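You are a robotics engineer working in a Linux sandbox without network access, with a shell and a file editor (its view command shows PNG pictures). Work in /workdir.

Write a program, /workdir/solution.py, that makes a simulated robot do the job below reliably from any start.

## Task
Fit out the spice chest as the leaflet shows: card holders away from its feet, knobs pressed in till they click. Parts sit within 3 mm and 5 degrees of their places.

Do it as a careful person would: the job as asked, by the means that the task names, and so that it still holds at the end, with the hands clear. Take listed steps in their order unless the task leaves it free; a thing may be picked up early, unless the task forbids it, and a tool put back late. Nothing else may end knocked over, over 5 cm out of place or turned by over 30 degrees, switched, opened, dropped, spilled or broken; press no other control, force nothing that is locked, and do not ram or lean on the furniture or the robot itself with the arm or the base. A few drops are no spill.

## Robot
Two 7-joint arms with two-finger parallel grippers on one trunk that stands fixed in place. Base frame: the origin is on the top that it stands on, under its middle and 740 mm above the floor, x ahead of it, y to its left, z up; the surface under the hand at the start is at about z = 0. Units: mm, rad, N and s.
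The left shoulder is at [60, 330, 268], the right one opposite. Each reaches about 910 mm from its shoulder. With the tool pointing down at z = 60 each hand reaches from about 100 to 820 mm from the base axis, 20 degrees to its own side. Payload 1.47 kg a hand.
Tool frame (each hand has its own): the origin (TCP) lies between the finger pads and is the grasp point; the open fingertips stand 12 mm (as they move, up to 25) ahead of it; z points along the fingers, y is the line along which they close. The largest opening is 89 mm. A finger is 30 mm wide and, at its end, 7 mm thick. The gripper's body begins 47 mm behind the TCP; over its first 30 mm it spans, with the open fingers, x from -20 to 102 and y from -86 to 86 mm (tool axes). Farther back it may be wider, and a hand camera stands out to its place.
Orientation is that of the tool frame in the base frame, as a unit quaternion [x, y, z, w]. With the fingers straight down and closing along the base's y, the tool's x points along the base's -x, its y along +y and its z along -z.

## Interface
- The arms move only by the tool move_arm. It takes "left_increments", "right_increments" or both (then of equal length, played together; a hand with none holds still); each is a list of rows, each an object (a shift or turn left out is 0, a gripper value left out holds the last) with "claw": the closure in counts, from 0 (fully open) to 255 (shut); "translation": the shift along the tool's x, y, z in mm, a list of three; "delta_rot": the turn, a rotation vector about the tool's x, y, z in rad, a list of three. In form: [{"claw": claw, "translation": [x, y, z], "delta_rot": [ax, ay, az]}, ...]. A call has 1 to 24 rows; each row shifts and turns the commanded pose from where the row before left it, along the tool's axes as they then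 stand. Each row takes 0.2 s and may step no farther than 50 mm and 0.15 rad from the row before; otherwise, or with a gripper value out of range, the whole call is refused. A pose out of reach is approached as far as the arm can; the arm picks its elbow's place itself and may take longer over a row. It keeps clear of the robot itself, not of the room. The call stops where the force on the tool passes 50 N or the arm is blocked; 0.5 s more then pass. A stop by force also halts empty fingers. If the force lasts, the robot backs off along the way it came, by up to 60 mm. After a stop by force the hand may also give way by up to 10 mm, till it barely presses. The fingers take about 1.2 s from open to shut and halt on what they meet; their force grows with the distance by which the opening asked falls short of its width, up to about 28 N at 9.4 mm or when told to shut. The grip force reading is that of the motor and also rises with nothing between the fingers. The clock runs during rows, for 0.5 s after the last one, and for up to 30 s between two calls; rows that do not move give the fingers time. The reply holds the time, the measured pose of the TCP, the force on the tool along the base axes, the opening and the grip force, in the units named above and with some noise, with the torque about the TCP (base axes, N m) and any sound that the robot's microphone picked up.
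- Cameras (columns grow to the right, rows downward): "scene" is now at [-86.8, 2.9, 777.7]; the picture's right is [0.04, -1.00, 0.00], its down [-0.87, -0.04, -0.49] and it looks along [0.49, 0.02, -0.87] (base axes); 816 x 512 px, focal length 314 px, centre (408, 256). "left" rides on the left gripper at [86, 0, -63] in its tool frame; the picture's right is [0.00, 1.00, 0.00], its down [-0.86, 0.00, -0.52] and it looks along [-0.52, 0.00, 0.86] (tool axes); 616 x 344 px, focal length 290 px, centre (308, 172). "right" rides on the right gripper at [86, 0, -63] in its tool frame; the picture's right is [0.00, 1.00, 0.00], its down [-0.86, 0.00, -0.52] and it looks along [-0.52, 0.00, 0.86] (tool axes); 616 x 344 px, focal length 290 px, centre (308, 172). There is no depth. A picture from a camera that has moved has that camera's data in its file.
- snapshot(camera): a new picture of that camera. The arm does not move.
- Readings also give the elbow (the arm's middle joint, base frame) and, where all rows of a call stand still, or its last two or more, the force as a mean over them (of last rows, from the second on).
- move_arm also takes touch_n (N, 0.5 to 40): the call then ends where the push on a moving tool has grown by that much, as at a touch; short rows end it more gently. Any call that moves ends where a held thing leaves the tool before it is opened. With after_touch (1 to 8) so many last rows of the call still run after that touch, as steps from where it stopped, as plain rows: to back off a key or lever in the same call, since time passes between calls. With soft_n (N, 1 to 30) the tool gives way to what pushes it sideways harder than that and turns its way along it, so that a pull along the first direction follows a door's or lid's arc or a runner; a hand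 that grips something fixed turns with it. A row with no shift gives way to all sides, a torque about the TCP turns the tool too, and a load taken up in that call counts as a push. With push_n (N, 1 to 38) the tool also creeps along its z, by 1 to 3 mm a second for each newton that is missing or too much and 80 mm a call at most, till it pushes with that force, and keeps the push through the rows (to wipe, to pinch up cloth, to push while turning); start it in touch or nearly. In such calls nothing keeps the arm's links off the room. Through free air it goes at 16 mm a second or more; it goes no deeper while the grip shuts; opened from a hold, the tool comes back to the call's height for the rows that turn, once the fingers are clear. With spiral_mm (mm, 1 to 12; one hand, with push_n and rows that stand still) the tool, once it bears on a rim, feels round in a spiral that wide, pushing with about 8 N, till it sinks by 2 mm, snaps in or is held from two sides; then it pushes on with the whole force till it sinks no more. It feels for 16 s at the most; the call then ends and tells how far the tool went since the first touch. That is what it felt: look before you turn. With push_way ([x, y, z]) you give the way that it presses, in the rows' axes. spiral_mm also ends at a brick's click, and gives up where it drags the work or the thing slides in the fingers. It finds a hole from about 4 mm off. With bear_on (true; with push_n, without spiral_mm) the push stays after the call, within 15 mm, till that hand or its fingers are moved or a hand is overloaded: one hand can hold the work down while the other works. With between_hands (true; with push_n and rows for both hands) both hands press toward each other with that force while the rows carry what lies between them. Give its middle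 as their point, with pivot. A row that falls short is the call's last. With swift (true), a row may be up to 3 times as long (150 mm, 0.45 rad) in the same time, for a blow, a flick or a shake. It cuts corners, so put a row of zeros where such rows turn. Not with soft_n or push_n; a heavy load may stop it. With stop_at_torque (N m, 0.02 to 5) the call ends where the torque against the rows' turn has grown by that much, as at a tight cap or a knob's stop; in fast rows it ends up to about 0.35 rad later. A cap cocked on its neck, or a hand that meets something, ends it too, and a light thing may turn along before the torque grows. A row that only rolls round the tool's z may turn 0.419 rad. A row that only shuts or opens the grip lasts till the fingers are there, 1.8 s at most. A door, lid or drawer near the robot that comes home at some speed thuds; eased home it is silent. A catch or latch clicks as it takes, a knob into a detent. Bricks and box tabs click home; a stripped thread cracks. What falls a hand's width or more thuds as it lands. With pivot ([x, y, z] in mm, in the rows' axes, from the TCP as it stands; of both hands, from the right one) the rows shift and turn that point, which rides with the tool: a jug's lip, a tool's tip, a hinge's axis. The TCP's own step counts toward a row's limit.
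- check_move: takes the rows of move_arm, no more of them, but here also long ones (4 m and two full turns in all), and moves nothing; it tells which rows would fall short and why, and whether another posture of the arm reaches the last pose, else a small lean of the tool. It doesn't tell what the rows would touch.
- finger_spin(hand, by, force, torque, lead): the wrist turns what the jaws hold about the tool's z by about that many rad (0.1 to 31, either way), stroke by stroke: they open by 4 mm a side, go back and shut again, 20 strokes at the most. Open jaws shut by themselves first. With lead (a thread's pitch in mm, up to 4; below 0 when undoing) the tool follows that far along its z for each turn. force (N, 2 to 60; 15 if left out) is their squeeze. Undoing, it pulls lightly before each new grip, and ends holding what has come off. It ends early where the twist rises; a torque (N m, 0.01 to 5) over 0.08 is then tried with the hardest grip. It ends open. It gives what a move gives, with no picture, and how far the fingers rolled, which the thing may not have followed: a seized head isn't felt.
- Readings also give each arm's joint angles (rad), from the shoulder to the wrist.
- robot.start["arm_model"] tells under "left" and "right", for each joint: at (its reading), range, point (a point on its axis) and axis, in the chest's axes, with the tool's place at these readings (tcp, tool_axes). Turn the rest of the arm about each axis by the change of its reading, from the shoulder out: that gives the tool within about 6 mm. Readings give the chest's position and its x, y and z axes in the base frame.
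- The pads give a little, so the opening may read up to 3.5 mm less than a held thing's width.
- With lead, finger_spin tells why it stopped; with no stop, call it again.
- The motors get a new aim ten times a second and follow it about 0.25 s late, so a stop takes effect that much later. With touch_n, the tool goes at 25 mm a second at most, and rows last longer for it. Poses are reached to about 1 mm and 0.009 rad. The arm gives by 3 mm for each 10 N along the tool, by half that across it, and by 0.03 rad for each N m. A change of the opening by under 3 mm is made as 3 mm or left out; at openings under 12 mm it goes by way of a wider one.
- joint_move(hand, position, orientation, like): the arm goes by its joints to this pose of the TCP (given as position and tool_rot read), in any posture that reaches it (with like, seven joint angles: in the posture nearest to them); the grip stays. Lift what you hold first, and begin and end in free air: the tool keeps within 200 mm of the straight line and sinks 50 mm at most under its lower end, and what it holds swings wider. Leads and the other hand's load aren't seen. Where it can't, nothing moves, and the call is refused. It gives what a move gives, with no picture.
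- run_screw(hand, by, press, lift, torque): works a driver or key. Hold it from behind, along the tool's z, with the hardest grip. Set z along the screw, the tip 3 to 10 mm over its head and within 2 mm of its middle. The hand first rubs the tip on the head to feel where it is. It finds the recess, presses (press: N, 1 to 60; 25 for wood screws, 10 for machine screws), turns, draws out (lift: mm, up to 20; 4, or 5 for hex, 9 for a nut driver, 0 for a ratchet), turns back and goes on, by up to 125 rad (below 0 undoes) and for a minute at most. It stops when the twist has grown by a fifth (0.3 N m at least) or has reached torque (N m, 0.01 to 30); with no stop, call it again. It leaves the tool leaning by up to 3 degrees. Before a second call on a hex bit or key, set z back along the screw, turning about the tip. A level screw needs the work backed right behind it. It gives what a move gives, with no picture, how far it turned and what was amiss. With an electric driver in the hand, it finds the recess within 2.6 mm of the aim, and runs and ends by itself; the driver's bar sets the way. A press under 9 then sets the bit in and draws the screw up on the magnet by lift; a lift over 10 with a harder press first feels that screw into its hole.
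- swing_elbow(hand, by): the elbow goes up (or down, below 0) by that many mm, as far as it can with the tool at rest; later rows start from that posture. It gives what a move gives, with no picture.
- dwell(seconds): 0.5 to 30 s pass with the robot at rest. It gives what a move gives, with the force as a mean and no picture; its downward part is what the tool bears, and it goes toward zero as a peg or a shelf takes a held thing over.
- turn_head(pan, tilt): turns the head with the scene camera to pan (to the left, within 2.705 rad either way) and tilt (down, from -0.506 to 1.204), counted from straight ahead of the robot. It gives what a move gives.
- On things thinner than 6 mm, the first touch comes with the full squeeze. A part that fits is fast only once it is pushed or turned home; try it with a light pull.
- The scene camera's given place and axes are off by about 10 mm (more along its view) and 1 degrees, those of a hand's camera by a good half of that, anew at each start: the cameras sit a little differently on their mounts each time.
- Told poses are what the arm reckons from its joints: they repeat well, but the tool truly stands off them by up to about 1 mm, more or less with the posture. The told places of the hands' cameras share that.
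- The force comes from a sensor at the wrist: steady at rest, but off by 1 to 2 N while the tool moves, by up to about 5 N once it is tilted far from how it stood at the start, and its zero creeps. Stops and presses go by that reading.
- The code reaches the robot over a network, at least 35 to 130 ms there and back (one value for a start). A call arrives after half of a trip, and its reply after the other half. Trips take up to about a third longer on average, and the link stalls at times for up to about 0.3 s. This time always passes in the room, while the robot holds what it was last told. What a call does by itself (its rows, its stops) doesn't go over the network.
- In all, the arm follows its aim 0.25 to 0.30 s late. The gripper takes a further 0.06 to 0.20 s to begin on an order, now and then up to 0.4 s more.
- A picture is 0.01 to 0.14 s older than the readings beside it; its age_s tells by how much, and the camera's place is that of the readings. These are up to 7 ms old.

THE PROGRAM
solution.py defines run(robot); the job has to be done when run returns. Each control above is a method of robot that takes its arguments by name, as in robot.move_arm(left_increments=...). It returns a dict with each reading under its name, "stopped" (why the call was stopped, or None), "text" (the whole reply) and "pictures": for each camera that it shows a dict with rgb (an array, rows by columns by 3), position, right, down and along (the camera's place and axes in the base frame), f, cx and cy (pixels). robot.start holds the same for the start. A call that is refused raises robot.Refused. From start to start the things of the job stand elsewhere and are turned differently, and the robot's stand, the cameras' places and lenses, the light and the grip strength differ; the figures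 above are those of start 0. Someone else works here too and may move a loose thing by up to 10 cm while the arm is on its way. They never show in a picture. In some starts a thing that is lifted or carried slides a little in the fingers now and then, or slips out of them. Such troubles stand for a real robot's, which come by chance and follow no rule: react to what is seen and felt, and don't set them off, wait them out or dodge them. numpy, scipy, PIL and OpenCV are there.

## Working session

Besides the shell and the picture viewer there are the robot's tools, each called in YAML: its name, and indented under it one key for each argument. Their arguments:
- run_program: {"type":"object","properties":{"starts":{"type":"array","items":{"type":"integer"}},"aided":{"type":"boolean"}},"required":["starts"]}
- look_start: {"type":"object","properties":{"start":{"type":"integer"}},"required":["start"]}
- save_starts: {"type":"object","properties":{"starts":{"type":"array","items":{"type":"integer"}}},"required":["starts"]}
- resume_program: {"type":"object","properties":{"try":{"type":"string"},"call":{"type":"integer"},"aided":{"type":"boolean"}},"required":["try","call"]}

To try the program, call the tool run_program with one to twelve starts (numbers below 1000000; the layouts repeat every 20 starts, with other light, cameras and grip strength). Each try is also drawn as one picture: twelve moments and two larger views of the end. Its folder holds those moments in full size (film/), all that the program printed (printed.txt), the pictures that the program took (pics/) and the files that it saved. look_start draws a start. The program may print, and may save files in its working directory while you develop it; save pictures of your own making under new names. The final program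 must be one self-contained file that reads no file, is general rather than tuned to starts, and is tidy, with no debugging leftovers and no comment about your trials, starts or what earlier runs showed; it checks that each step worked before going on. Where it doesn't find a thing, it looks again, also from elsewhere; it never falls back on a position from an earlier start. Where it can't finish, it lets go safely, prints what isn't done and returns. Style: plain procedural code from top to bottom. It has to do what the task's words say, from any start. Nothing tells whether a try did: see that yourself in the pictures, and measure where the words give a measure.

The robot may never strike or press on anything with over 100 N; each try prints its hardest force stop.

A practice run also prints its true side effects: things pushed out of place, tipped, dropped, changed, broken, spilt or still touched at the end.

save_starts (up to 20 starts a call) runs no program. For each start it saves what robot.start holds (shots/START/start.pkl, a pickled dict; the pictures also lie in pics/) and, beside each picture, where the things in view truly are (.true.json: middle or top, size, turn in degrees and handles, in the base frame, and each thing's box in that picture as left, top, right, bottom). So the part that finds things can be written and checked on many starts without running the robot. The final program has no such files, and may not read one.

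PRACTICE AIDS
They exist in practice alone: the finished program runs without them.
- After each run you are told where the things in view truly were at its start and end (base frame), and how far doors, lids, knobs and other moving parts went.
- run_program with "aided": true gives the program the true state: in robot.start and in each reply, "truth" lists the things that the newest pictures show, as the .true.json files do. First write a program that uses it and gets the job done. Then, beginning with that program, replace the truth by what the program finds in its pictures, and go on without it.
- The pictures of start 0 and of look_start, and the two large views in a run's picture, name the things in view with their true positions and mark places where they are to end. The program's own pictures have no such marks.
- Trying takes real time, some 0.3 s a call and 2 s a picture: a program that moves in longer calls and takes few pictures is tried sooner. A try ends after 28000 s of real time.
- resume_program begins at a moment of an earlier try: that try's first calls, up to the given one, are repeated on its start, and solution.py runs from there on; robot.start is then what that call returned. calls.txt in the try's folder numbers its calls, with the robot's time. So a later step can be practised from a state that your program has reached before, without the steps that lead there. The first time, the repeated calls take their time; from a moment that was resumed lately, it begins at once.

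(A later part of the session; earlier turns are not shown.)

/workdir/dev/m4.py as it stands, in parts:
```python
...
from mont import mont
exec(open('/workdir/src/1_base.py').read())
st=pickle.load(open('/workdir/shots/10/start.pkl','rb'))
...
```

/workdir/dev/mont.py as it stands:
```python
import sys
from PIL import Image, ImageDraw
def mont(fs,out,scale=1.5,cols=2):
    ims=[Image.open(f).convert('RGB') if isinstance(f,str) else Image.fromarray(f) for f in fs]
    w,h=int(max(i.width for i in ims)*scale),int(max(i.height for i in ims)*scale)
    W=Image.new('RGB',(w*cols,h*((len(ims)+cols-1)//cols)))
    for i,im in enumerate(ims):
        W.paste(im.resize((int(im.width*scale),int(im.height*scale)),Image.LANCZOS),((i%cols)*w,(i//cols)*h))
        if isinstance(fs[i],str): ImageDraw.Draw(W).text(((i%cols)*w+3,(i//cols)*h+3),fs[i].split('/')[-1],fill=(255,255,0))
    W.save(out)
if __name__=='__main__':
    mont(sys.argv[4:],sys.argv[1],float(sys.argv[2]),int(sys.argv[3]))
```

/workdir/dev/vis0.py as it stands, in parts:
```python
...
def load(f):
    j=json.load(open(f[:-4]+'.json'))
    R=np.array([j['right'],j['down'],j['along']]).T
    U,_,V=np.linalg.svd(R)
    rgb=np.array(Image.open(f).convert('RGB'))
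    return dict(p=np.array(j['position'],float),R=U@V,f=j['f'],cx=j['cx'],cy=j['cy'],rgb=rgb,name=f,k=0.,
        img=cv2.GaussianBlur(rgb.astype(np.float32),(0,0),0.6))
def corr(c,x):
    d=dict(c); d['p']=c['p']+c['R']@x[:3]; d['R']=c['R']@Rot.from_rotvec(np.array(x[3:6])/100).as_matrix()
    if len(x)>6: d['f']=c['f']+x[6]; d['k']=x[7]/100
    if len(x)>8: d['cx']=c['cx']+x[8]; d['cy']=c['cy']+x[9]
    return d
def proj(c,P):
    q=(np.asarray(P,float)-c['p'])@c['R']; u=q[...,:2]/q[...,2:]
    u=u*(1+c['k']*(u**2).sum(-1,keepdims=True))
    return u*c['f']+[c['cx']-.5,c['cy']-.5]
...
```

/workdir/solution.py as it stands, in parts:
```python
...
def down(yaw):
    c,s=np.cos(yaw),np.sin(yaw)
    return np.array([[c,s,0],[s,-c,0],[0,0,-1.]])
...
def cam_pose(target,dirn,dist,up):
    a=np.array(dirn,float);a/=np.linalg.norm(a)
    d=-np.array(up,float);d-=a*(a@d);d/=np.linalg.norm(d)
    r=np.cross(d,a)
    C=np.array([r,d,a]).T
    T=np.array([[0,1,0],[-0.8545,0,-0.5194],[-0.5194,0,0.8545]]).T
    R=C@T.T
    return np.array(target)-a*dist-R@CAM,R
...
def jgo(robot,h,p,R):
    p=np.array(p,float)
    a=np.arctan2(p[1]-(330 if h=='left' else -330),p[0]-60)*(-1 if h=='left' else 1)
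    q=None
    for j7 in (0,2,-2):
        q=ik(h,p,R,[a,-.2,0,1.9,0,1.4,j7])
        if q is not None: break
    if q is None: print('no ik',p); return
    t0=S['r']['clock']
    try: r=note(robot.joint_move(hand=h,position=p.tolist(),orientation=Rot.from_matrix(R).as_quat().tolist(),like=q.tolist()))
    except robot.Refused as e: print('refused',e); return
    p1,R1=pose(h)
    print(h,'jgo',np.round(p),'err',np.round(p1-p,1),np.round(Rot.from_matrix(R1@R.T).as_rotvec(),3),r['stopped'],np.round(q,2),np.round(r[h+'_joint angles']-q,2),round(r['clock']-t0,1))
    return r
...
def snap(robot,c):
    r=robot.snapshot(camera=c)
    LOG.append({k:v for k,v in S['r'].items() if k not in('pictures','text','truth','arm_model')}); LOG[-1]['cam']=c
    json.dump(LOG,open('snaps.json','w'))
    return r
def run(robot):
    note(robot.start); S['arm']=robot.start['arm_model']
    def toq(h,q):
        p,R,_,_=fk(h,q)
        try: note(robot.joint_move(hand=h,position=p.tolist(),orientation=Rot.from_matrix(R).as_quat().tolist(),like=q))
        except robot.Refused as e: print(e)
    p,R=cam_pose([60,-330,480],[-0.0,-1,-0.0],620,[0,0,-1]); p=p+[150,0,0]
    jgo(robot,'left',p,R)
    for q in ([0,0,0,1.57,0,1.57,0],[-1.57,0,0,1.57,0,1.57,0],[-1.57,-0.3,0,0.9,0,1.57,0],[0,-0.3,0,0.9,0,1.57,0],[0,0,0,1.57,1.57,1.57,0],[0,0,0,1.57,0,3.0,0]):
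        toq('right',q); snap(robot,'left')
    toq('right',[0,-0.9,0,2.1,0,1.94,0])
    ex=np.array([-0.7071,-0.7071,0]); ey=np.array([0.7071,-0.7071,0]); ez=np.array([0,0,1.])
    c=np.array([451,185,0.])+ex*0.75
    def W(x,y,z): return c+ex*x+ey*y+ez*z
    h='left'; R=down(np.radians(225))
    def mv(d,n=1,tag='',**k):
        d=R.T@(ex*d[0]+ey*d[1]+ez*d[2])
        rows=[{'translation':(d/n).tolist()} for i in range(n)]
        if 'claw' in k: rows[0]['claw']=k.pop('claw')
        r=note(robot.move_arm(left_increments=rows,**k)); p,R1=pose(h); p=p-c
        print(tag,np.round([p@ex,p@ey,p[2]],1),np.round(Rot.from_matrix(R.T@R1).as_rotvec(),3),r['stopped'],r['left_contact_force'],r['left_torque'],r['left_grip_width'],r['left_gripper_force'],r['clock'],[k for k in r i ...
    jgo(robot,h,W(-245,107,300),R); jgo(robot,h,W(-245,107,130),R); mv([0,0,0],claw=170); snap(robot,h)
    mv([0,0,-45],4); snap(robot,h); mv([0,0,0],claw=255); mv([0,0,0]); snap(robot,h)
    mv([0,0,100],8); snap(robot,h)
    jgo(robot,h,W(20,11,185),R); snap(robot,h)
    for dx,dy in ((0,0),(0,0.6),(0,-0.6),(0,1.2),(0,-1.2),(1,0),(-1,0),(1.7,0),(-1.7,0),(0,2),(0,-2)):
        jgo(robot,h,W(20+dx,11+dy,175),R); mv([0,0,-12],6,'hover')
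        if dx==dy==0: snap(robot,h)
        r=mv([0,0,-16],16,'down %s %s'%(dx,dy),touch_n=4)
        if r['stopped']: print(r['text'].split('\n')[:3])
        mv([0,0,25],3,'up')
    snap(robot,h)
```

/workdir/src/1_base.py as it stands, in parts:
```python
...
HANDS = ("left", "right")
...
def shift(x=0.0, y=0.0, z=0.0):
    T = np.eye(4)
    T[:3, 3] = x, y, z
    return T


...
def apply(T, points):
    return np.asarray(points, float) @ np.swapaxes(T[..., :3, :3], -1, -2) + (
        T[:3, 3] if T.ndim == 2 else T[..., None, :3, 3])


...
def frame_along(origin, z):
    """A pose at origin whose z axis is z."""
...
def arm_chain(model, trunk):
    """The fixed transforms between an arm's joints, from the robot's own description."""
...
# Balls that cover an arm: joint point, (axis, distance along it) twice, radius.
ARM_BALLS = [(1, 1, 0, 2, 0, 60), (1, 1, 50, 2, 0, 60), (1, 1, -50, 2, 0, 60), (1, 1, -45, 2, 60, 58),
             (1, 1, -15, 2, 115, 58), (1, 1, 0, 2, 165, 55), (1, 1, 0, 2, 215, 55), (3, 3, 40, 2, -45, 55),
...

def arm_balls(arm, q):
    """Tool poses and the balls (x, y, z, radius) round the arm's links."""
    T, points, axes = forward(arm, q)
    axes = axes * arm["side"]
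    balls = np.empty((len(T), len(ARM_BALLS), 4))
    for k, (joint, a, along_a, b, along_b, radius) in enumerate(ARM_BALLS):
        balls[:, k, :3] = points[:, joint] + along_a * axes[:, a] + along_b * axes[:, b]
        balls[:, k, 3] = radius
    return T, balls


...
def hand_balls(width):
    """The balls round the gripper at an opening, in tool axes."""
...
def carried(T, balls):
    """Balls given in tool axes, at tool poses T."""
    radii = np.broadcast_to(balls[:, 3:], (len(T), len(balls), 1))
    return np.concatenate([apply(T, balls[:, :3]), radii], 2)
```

View /workdir/pics/b.png

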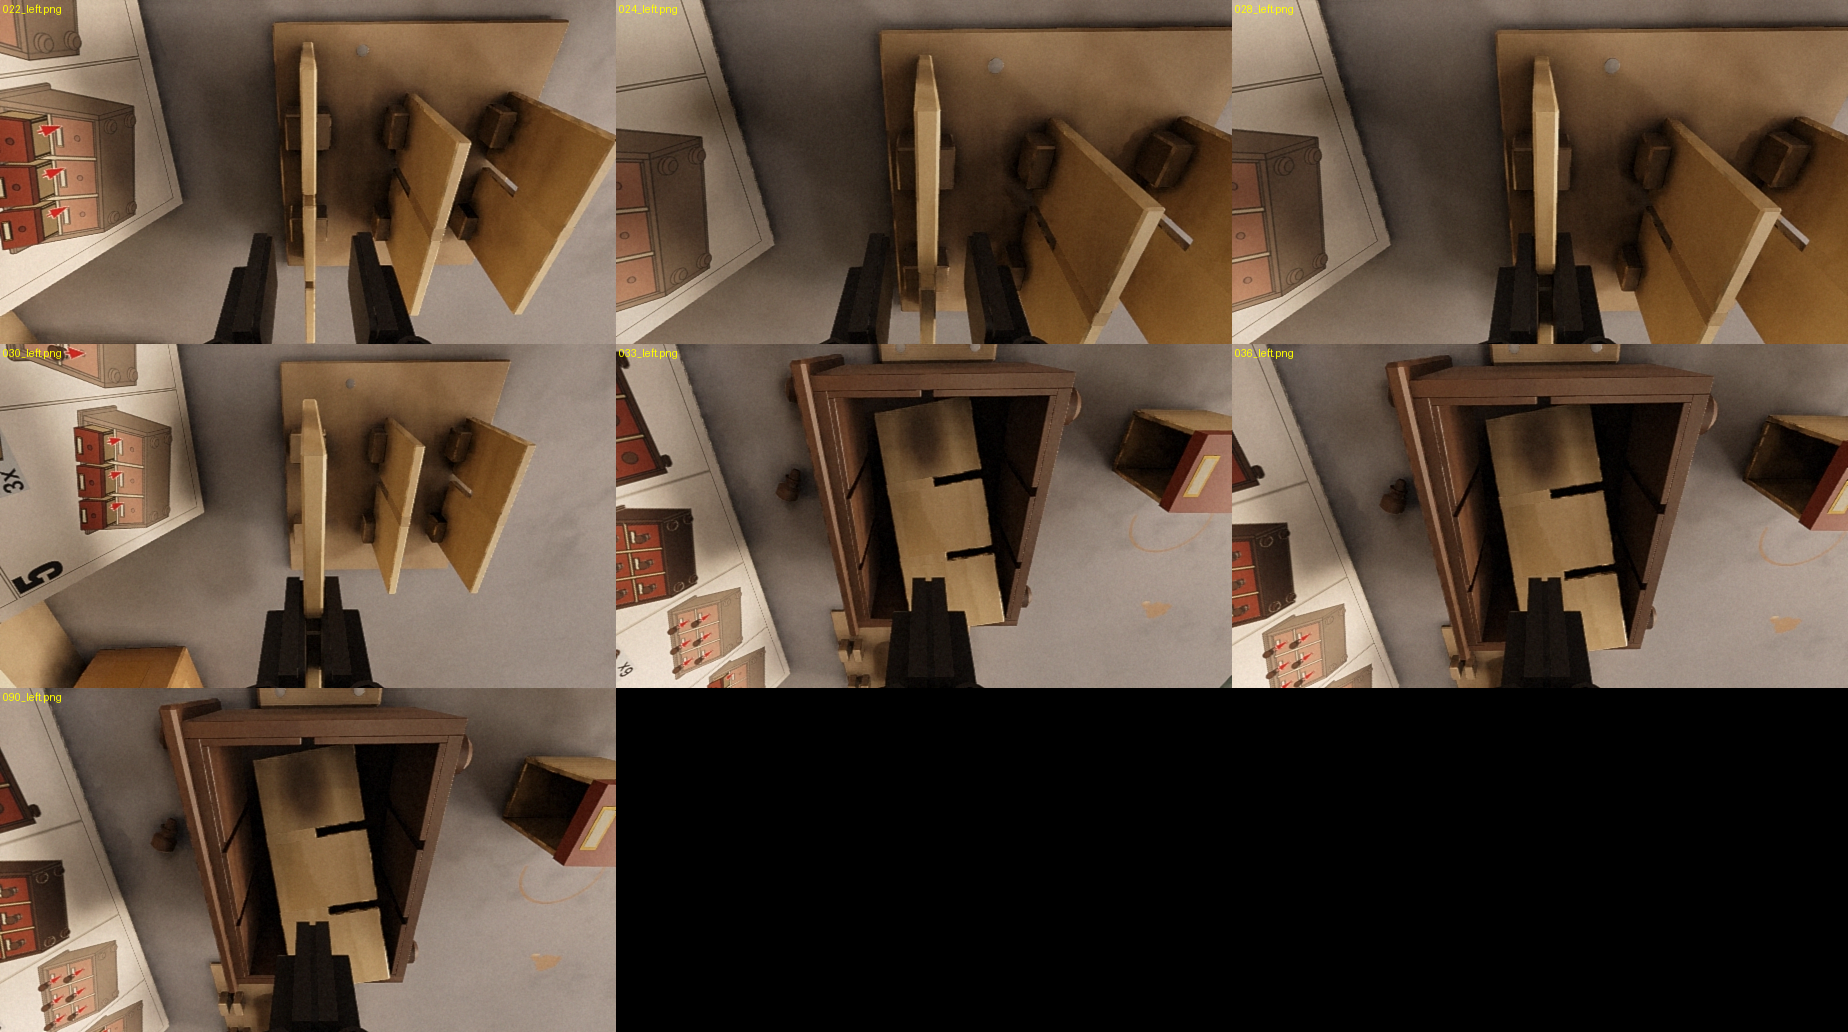

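```bash
cd /workdir; head -13 runs/009_start0/printed.txt | cut -c1-330; head -30 runs/009_start0/calls.txt | tr '\n' ';'; python3 -c "
import json
for l in json.load(open('runs/009_start0/snaps.json'))[:11]: print(l['stopped'],l['clock'],l['right_joint angles'],l['left_joint angles'])
"; F=($(ls runs/009_start0/pics/*.png | tail -n +4 | head -6)); python3 dev/mont.py pics/b.png 1 3 ${F[@]}
```

```text
left jgo [210. 191. 521.] err [-0.6  0.1 -0.2] [-0.    -0.003 -0.002] None [ 0.11 -1.04 -0.25  2.29  0.84  1.8   1.79] [ 0.53  0.4  -0.23 -0.32 -3.27 -3.31 -3.11] 6.0
it found no way there; nothing moved
left jgo [699. 282. 300.] err [-0.2  0.1 -0.2] [-0.001  0.002  0.   ] None [ 0.03  0.67  0.08  0.88 -0.05  1.59 -2.26] [-0.02  0.    0.04 -0.01 -0.02  0.    0.01] 5.7
left jgo [699. 282. 130.] err [0.1 0.2 0.9] [0.001 0.003 0.   ] None [ 0.01  0.68  0.1   1.36 -0.07  1.1  -2.24] [-0.03  0.    0.04 -0.01 -0.03  0.01  0.01] 1.4
 [-245.3  106.6  130.1] [-0.003  0.001 -0.   ] None [0.2, 0.0, 0.1] [0.01, 0.02, -0.01] 29.9 0.1 30.4 []
 [-245.2  107.1   85.5] [-0.003  0.001 -0.   ] None [0.4, -0.1, 0.4] [0.01, 0.06, -0.01] 29.9 0.0 31.9 []
 [-244.9  107.    85.1] [-0.003  0.001 -0.   ] None [0.3, -0.3, 0.3] [0.01, 0.03, -0.01] 6.0 27.6 33.9 []
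 [-244.9  107.    85.1] [-0.003  0.001 -0.   ] None [0.4, -0.2, 0.1] [0.01, 0.03, -0.01] 6.0 28.1 34.7 []
 [-245.2  106.8  185.6] [-0.003  0.001 -0.   ] None [0.2, 0.1, -0.9] [-0.02, 0.04, -0.01] 6.0 27.2 37.0 []
left jgo [444. 163. 185.] err [-0.1 -0.1 -0.2] [ 0.002 -0.004 -0.004] stopped (left hand): the held thing left the tool; the commanded pose is now the measured one [ 0.57 -0.12 -0.16  2.3  -0.02  0.96 -1.93] [-0.01 -0.    0.01  0.   -0.   -0.   -0.  ] 2.4
left jgo [444. 163. 175.] err [ 0.4 -0.5 -0.1] [ 0.003 -0.001 -0.004] None [ 0.57 -0.1  -0.16  2.32 -0.02  0.93 -1.93] [-0.01  0.    0.02 -0.   -0.   -0.   -0.  ] 1.0
hover [ 19.9  11.  162.6] [-0.001 -0.003  0.004] None [0.2, 0.2, -0.1] [-0.02, 0.03, 0.0] 0.0 22.5 42.2 []
down 0 0 [ 20.2  10.7 146.7] [ 0.002 -0.004  0.004] None [0.1, 0.1, 0.0] [-0.02, 0.02, -0.01] 0.0 22.9 46.2 []
1 6.0 s joint_move;2 9.4 s joint_move;3 9.5 s snapshot;4 10.7 s joint_move;5 10.8 s snapshot;6 13.8 s joint_move;7 13.9 s snapshot;8 16.4 s joint_move;9 16.6 s snapshot;10 16.8 s snapshot;11 19.2 s joint_move;12 19.3 s snapshot;13 21.4 s joint_move;14 27.1 s joint_move;15 28.5 s joint_move;16 30.4 s move_arm;17 30.5 s snapshot;18 31.9 s move_arm;19 32.0 s snapshot;20 33.9 s move_arm;21 34.7 s move_arm;22 34.8 s snapshot;23 37.0 s move_arm;24 37.1 s snapshot;25 39.4 s joint_move;26 39.5 s snapshot;27 40.4 s joint_move;28 42.2 s move_arm;29 42.3 s snapshot;30 46.2 s move_arm;stopped (right hand): the force on the tool passed its limit at 57 N (the readings are from after the stop); the commanded pose is now the measured one 9.4 [0.237, -0.03, -0.099, 1.634, -0.014, 1.545, -0.138] [0.635, -0.648, -0.476, 1.97, -2.429, -1.506, -1.316]
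stopped (right hand): the force on the tool passed its limit at 58 N (the readings are from after the stop); the commanded pose is now the measured one 10.7 [0.22, -0.033, -0.108, 1.625, -0.016, 1.546, -0.115] [0.637, -0.646, -0.475, 1.97, -2.428, -1.506, -1.316]
None 13.8 [-1.51, -0.3, -0.026, 0.899, -0.031, 1.571, 0.016] [0.635, -0.648, -0.476, 1.972, -2.429, -1.506, -1.316]
None 16.4 [-0.002, -0.307, 0.003, 0.915, -0.002, 1.56, -0.002] [0.635, -0.648, -0.476, 1.972, -2.429, -1.506, -1.316]
None 16.4 [-0.002, -0.307, 0.003, 0.915, -0.002, 1.56, -0.002] [0.635, -0.648, -0.476, 1.972, -2.429, -1.506, -1.316]
None 19.2 [-0.002, 0.0, 0.002, 1.569, -0.003, 3.0, 0.0] [0.635, -0.648, -0.476, 1.972, -2.429, -1.506, -1.316]
None 30.4 [0.0, -0.895, 0.002, 2.096, -0.003, 1.943, -0.003] [-0.021, 0.684, 0.134, 1.36, -0.094, 1.107, -2.231]
None 31.9 [0.0, -0.895, 0.002, 2.096, -0.003, 1.943, -0.003] [-0.021, 0.738, 0.133, 1.401, -0.105, 1.011, -2.224]
None 34.7 [0.0, -0.895, 0.002, 2.096, -0.003, 1.943, -0.003] [-0.023, 0.738, 0.133, 1.403, -0.105, 1.009, -2.224]
None 37.0 [0.0, -0.895, 0.002, 2.096, -0.003, 1.943, -0.003] [-0.028, 0.642, 0.152, 1.267, -0.094, 1.241, -2.232]
stopped (left hand): the held thing left the tool; the commanded pose is now the measured one 39.4 [0.0, -0.897, 0.002, 2.096, -0.003, 1.943, -0.003] [0.56, -0.119, -0.145, 2.302, -0.024, 0.955, -1.929]
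```

View /workdir/pics/b.png

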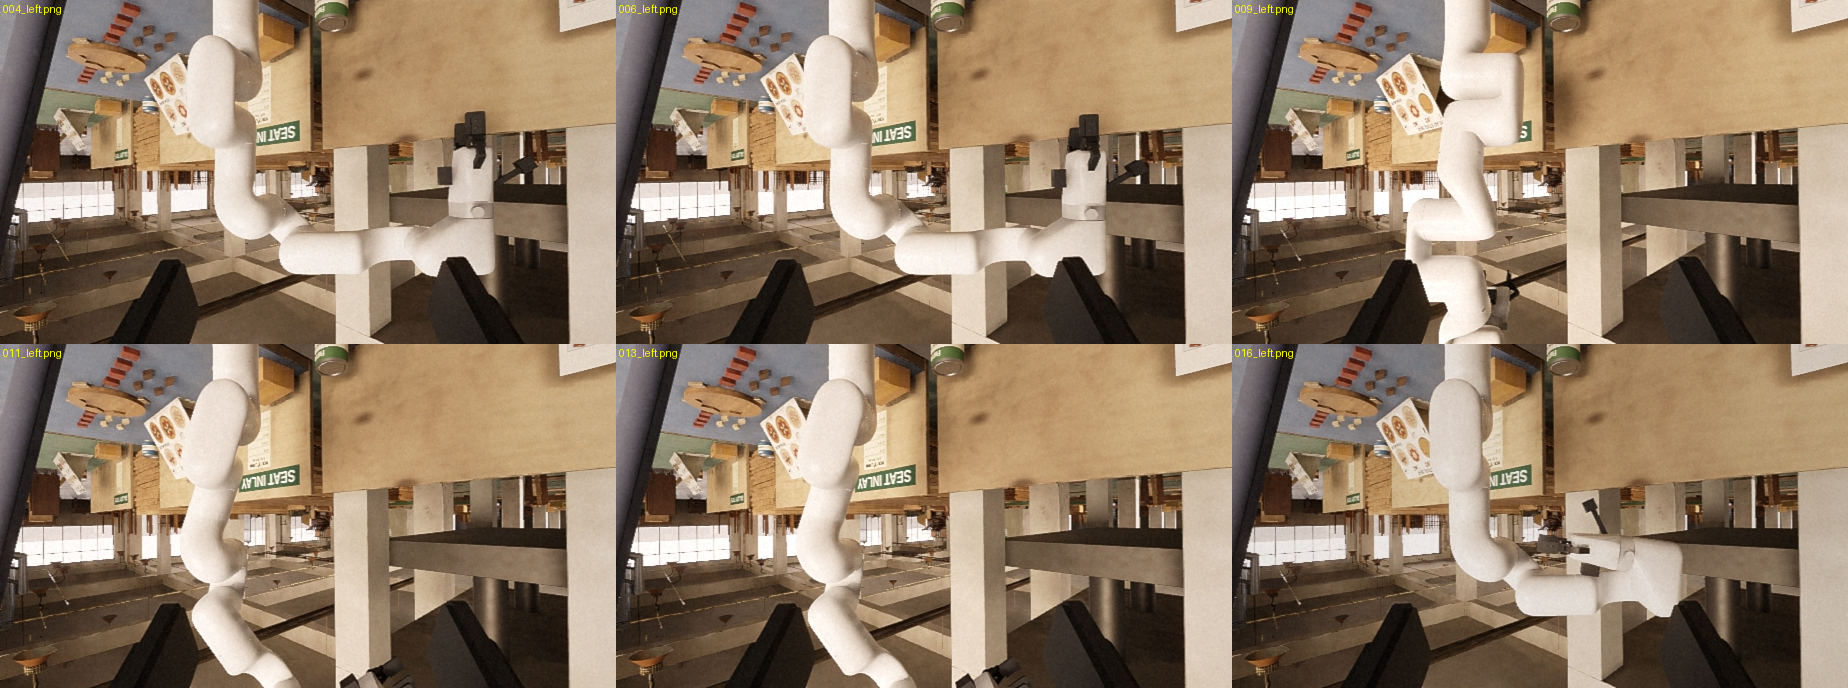

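```bash
cd /workdir; python3 - <<'EOF'
s=open('solution.py').read()
a=s.index("    p,R=cam_pose([60,-330,480]"); b=s.index("    toq('right',[0,-0.9")
s=s[:a]+s[b:]
s=s.replace("jgo(robot,h,W(-245,107,300),R);","jgo(robot,h,W(-100,-50,330),down(np.radians(90)));jgo(robot,h,W(-245,107,300),R);")
s=s.replace("jgo(robot,h,W(20,11,185),R); snap(robot,h)","mv([265,-96,0],10,'carry'); snap(robot,h)")
s=s.replace("r=mv([0,0,-16],16,","r=mv([0,0,-14],14,").replace("        if r['stopped']: print(r['text'].split('\\n')[:3])\n","        if r['left_grip_width']<2: break\n")
s=s.replace("mv([0,0,-12],6,'hover')","mv([0,0,-12],6,'')").replace("tag,np.round([p@ex","tag,np.round([p@ex").replace("r['stopped'],r['left_contact_force']","(r['stopped'] or '')[:60],r['left_contact_force']").replace("        print(tag,","        if tag not in ('','up') or r['stopped']: print(tag,")
s=s.replace("    print(h,'jgo'","    if r['stopped']: print(h,'jgo'")
open('solution.py','w').write(s)
EOF
cat > dev/m5.py <<'EOF'
import sys; sys.path.insert(0,'/workdir/dev')
import vis0, pickle, json, glob
from mont import mont
exec(open('/workdir/src/1_base.py').read())
st=pickle.load(open('/workdir/shots/0/start.pkl','rb'))
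arms={h:arm_chain(st['arm_model'][h],shift(0,0,268)) for h in HANDS}
out=[]
for run,ids in (('009_start0',(0,2,3,5)),('008_start10',(1,5))):
  L=json.load(open(f'/workdir/runs/{run}/snaps.json'))
  fs=sorted(glob.glob(f'/workdir/runs/{run}/pics/*.png'))[3:]
  for i in ids:
    c=vis0.load(fs[i]); s=1.1
    if run[2]=='9': c=vis0.corr(c,[-1.81,-5.89,1.13,.63,.02,.92]); s=2
    im=cv2.resize(c['rgb'],None,fx=s,fy=s)
    for h in (['right'] if run[2]=='9' else HANDS):
        T,b=arm_balls(arms[h],L[i][h+'_joint angles']); b=np.vstack([b[0],carried(T,hand_balls(88.7)[-7:])[0]])
        for x in b:
            d=x[:3]-c['p']; F=frame_along(x[:3],d); a=np.linspace(0,6.3,40)
            P=apply(F,np.c_[np.cos(a),np.sin(a),0*a]*x[3])
            if ((P-c['p'])@c['R'])[:,2].min()>20: cv2.polylines(im,[(vis0.proj(c,P)*s).astype(np.int32)],True,(255,0,0),1)
    out.append(im[:,250:1100] if s==2 else im[:,:850])
mont(out,'/workdir/pics/a.png',.75,3)
EOF
python3 - <<'EOF'
s=open('/workdir/src/1_base.py').read()
a=s.index("ARM_BALLS = "); b=s.index("def arm_balls")
s=s[:a]+'''ARM_BALLS = [(1, 1, 0, 2, 0, 50), (1, 1, 45, 2, 0, 50), (1, 1, 85, 2, 0, 52), (1, 1, 85, 2, 50, 52),
             (1, 1, 85, 2, 100, 52), (1, 1, 40, 2, 105, 50), (1, 1, 0, 2, 120, 48), (1, 1, 0, 2, 170, 47),
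             (1, 1, 0, 2, 215, 47), (1, 1, 20, 2, 260, 47), (3, 3, 20, 2, 0, 47), (3, 3, -25, 2, 0, 45),
             (3, 3, -65, 2, 0, 45), (4, 3, -65, 4, -300, 45), (4, 3, -30, 4, -270, 47), (4, 3, 0, 4, -255, 45),
             (4, 3, 0, 4, -210, 44), (4, 3, 0, 4, -165, 44), (4, 5, -35, 4, -115, 40), (4, 5, -62, 4, -60, 38),
             (5, 5, -55, 6, 0, 42), (5, 5, -5, 6, 0, 46), (6, 5, 0, 6, -105, 48), (6, 5, 0, 6, -55, 46),
             (6, 5, 0, 6, -5, 44)]


'''+s[b:]
open('/workdir/src/1_base.py','w').write(s)
EOF
python3 dev/m5.py
```

```text
(no output)
```

run_program:
  starts: [0]

```text
start 0: the program ran to its end; ended at 94 s after 61 calls; force stops 0; side effects: chest shelf is still touched; picture: runs/010_start0/film.png
truly, at the start (base frame, mm): long divider middle [714.0, 297.0, 43.0], turned -135.0 degrees; short divider middle [622.0, 389.0, 43.0], turned -135.0 degrees; short divider middle [668.0, 343.0, 43.0], turned -135.0 degrees; deep drawer middle [295.0, 290.0, 37.0], turned -136.0 degrees; deep drawer middle [195.0, 184.0, 37.0], turned -120.0 degrees; deep drawer middle [129.0, 52.0, 37.0], turned -106.0 degrees; shallow drawer middle [310.0, -199.0, 37.0], turned -149.0 degrees; shallow drawer middle [294.0, 68.0, 37.0], turned 0.0 degrees; shallow drawer middle [433.0, -13.0, 37.0], turned 65.0 degrees; turned knob middle [541.0, 90.0, 8.0], turned 148.0 degrees; turned knob middle [356.0, -253.0, 8.0], turned -22.0 degrees; turned knob middle [180.0, -125.0, 8.0], turned 42.0 degrees; turned knob middle [465.0, 59.0, 8.0], turned 165.0 degrees; turned knob middle [423.0, -172.0, 8.0], turned -123.0 degrees; turned knob middle [380.0, 33.0, 8.0], turned 55.0 degrees; spice chest middle [451.0, 185.0, 42.0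], turned -135.0 degrees
truly, at the end (base frame, mm): long divider middle [457.0, 180.0, 138.0], turned -135.0 degrees; short divider middle [622.0, 389.0, 43.0], turned -135.0 degrees; short divider middle [668.0, 343.0, 43.0], turned -135.0 degrees; deep drawer middle [295.0, 290.0, 37.0], turned -136.0 degrees; deep drawer middle [195.0, 184.0, 37.0], turned -120.0 degrees; deep drawer middle [129.0, 52.0, 37.0], turned -106.0 degrees; shallow drawer middle [310.0, -199.0, 37.0], turned -149.0 degrees; shallow drawer middle [294.0, 68.0, 37.0], turned 0.0 degrees; shallow drawer middle [433.0, -13.0, 37.0], turned 65.0 degrees; turned knob middle [541.0, 90.0, 8.0], turned 148.0 degrees; turned knob middle [356.0, -253.0, 8.0], turned -22.0 degrees; turned knob middle [180.0, -125.0, 8.0], turned 42.0 degrees; turned knob middle [465.0, 59.0, 8.0], turned 165.0 degrees; turned knob middle [423.0, -172.0, 8.0], turned -123.0 degrees; turned knob middle [380.0, 33.0, 8.0], turned 55.0 degrees; spice chest middle [451.0, 186.0, 42.0], turned -135.0 degrees
carry [ 20.   11.  185.1] [-0.001  0.002 -0.005]  [0.5, 0.2, -0.6] [-0.03, 0.09, -0.01] 6.0 27.4 23.3 []
down 0 0 [ 19.9  11.6 159.3] [-0.002  0.004 -0.003] stopped in row 7 (left hand): the force on the tool changed  [0.2, 0.4, 0.7] [-0.06, 0.09, -0.02] 6.0 27.2 28.8 []
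down 0 0.6 [ 19.5  12.1 159.2] [-0.002  0.004 -0.003] stopped in row 6 (left hand): the force on the tool changed  [0.0, 0.4, 0.5] [-0.07, 0.05, -0.02] 6.0 27.7 34.4 []
down 0 -0.6 [ 20.   10.5 148.8] [-0.003  0.001 -0.002]  [0.4, 0.2, -0.6] [-0.05, 0.01, -0.06] 6.0 27.5 41.8 []
down 0 1.2 [ 19.5  12.5 159.2] [-0.002  0.004 -0.003] stopped in row 7 (left hand): the force on the tool changed  [0.3, 0.6, 0.5] [-0.09, 0.11, 0.0] 6.0 27.1 47.8 []
down 0 -1.2 [ 19.9  10.3 149.1] [-0.001  0.002 -0.   ]  [0.6, -0.4, 0.0] [-0.02, -0.02, -0.07] 6.0 27.4 55.2 []
down 1 0 [ 21.   10.8 157.9] [-0.003  0.001 -0.003] stopped in row 9 (left hand): the force on the tool changed  [-0.1, 0.0, -0.6] [-0.01, 0.0, -0.01] 6.0 27.3 61.4 []
down -1 0 [ 19.2  10.9 157.9] [-0.002  0.004 -0.003] stopped in row 8 (left hand): the force on the tool changed  [-0.3, -0.4, 0.0] [-0.04, 0.04, -0.04] 6.0 27.5 67.6 []
down 1.7 0 [ 21.4  11.2 158.4] [-0.003  0.001 -0.003] stopped in row 8 (left hand): the force on the tool changed  [0.2, 0.6, 0.0] [-0.01, 0.02, -0.02] 6.0 27.6 73.8 []
down -1.7 0 [ 18.   11.7 157.8] [-0.002 -0.001 -0.005] stopped in row 9 (left hand): the force on the tool changed  [0.4, 0.7, -0.2] [0.04, 0.0, -0.01] 6.0 27.8 80.2 []
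down 0 2 [ 19.9  13.2 159.9] [-0.002  0.004 -0.003] stopped in row 7 (left hand): the force on the tool changed  [0.3, 0.5, 0.9] [-0.07, 0.1, -0.02] 6.0 27.8 86.1 []
down 0 -2 [ 21.    9.8 154.9] [ 0.003 -0.007 -0.   ] stopped in row 11 (left hand): the force on the tool changed [-0.1, -0.7, 0.4] [-0.01, -0.06, -0.01] 6.0 27.6 92.9 []
```

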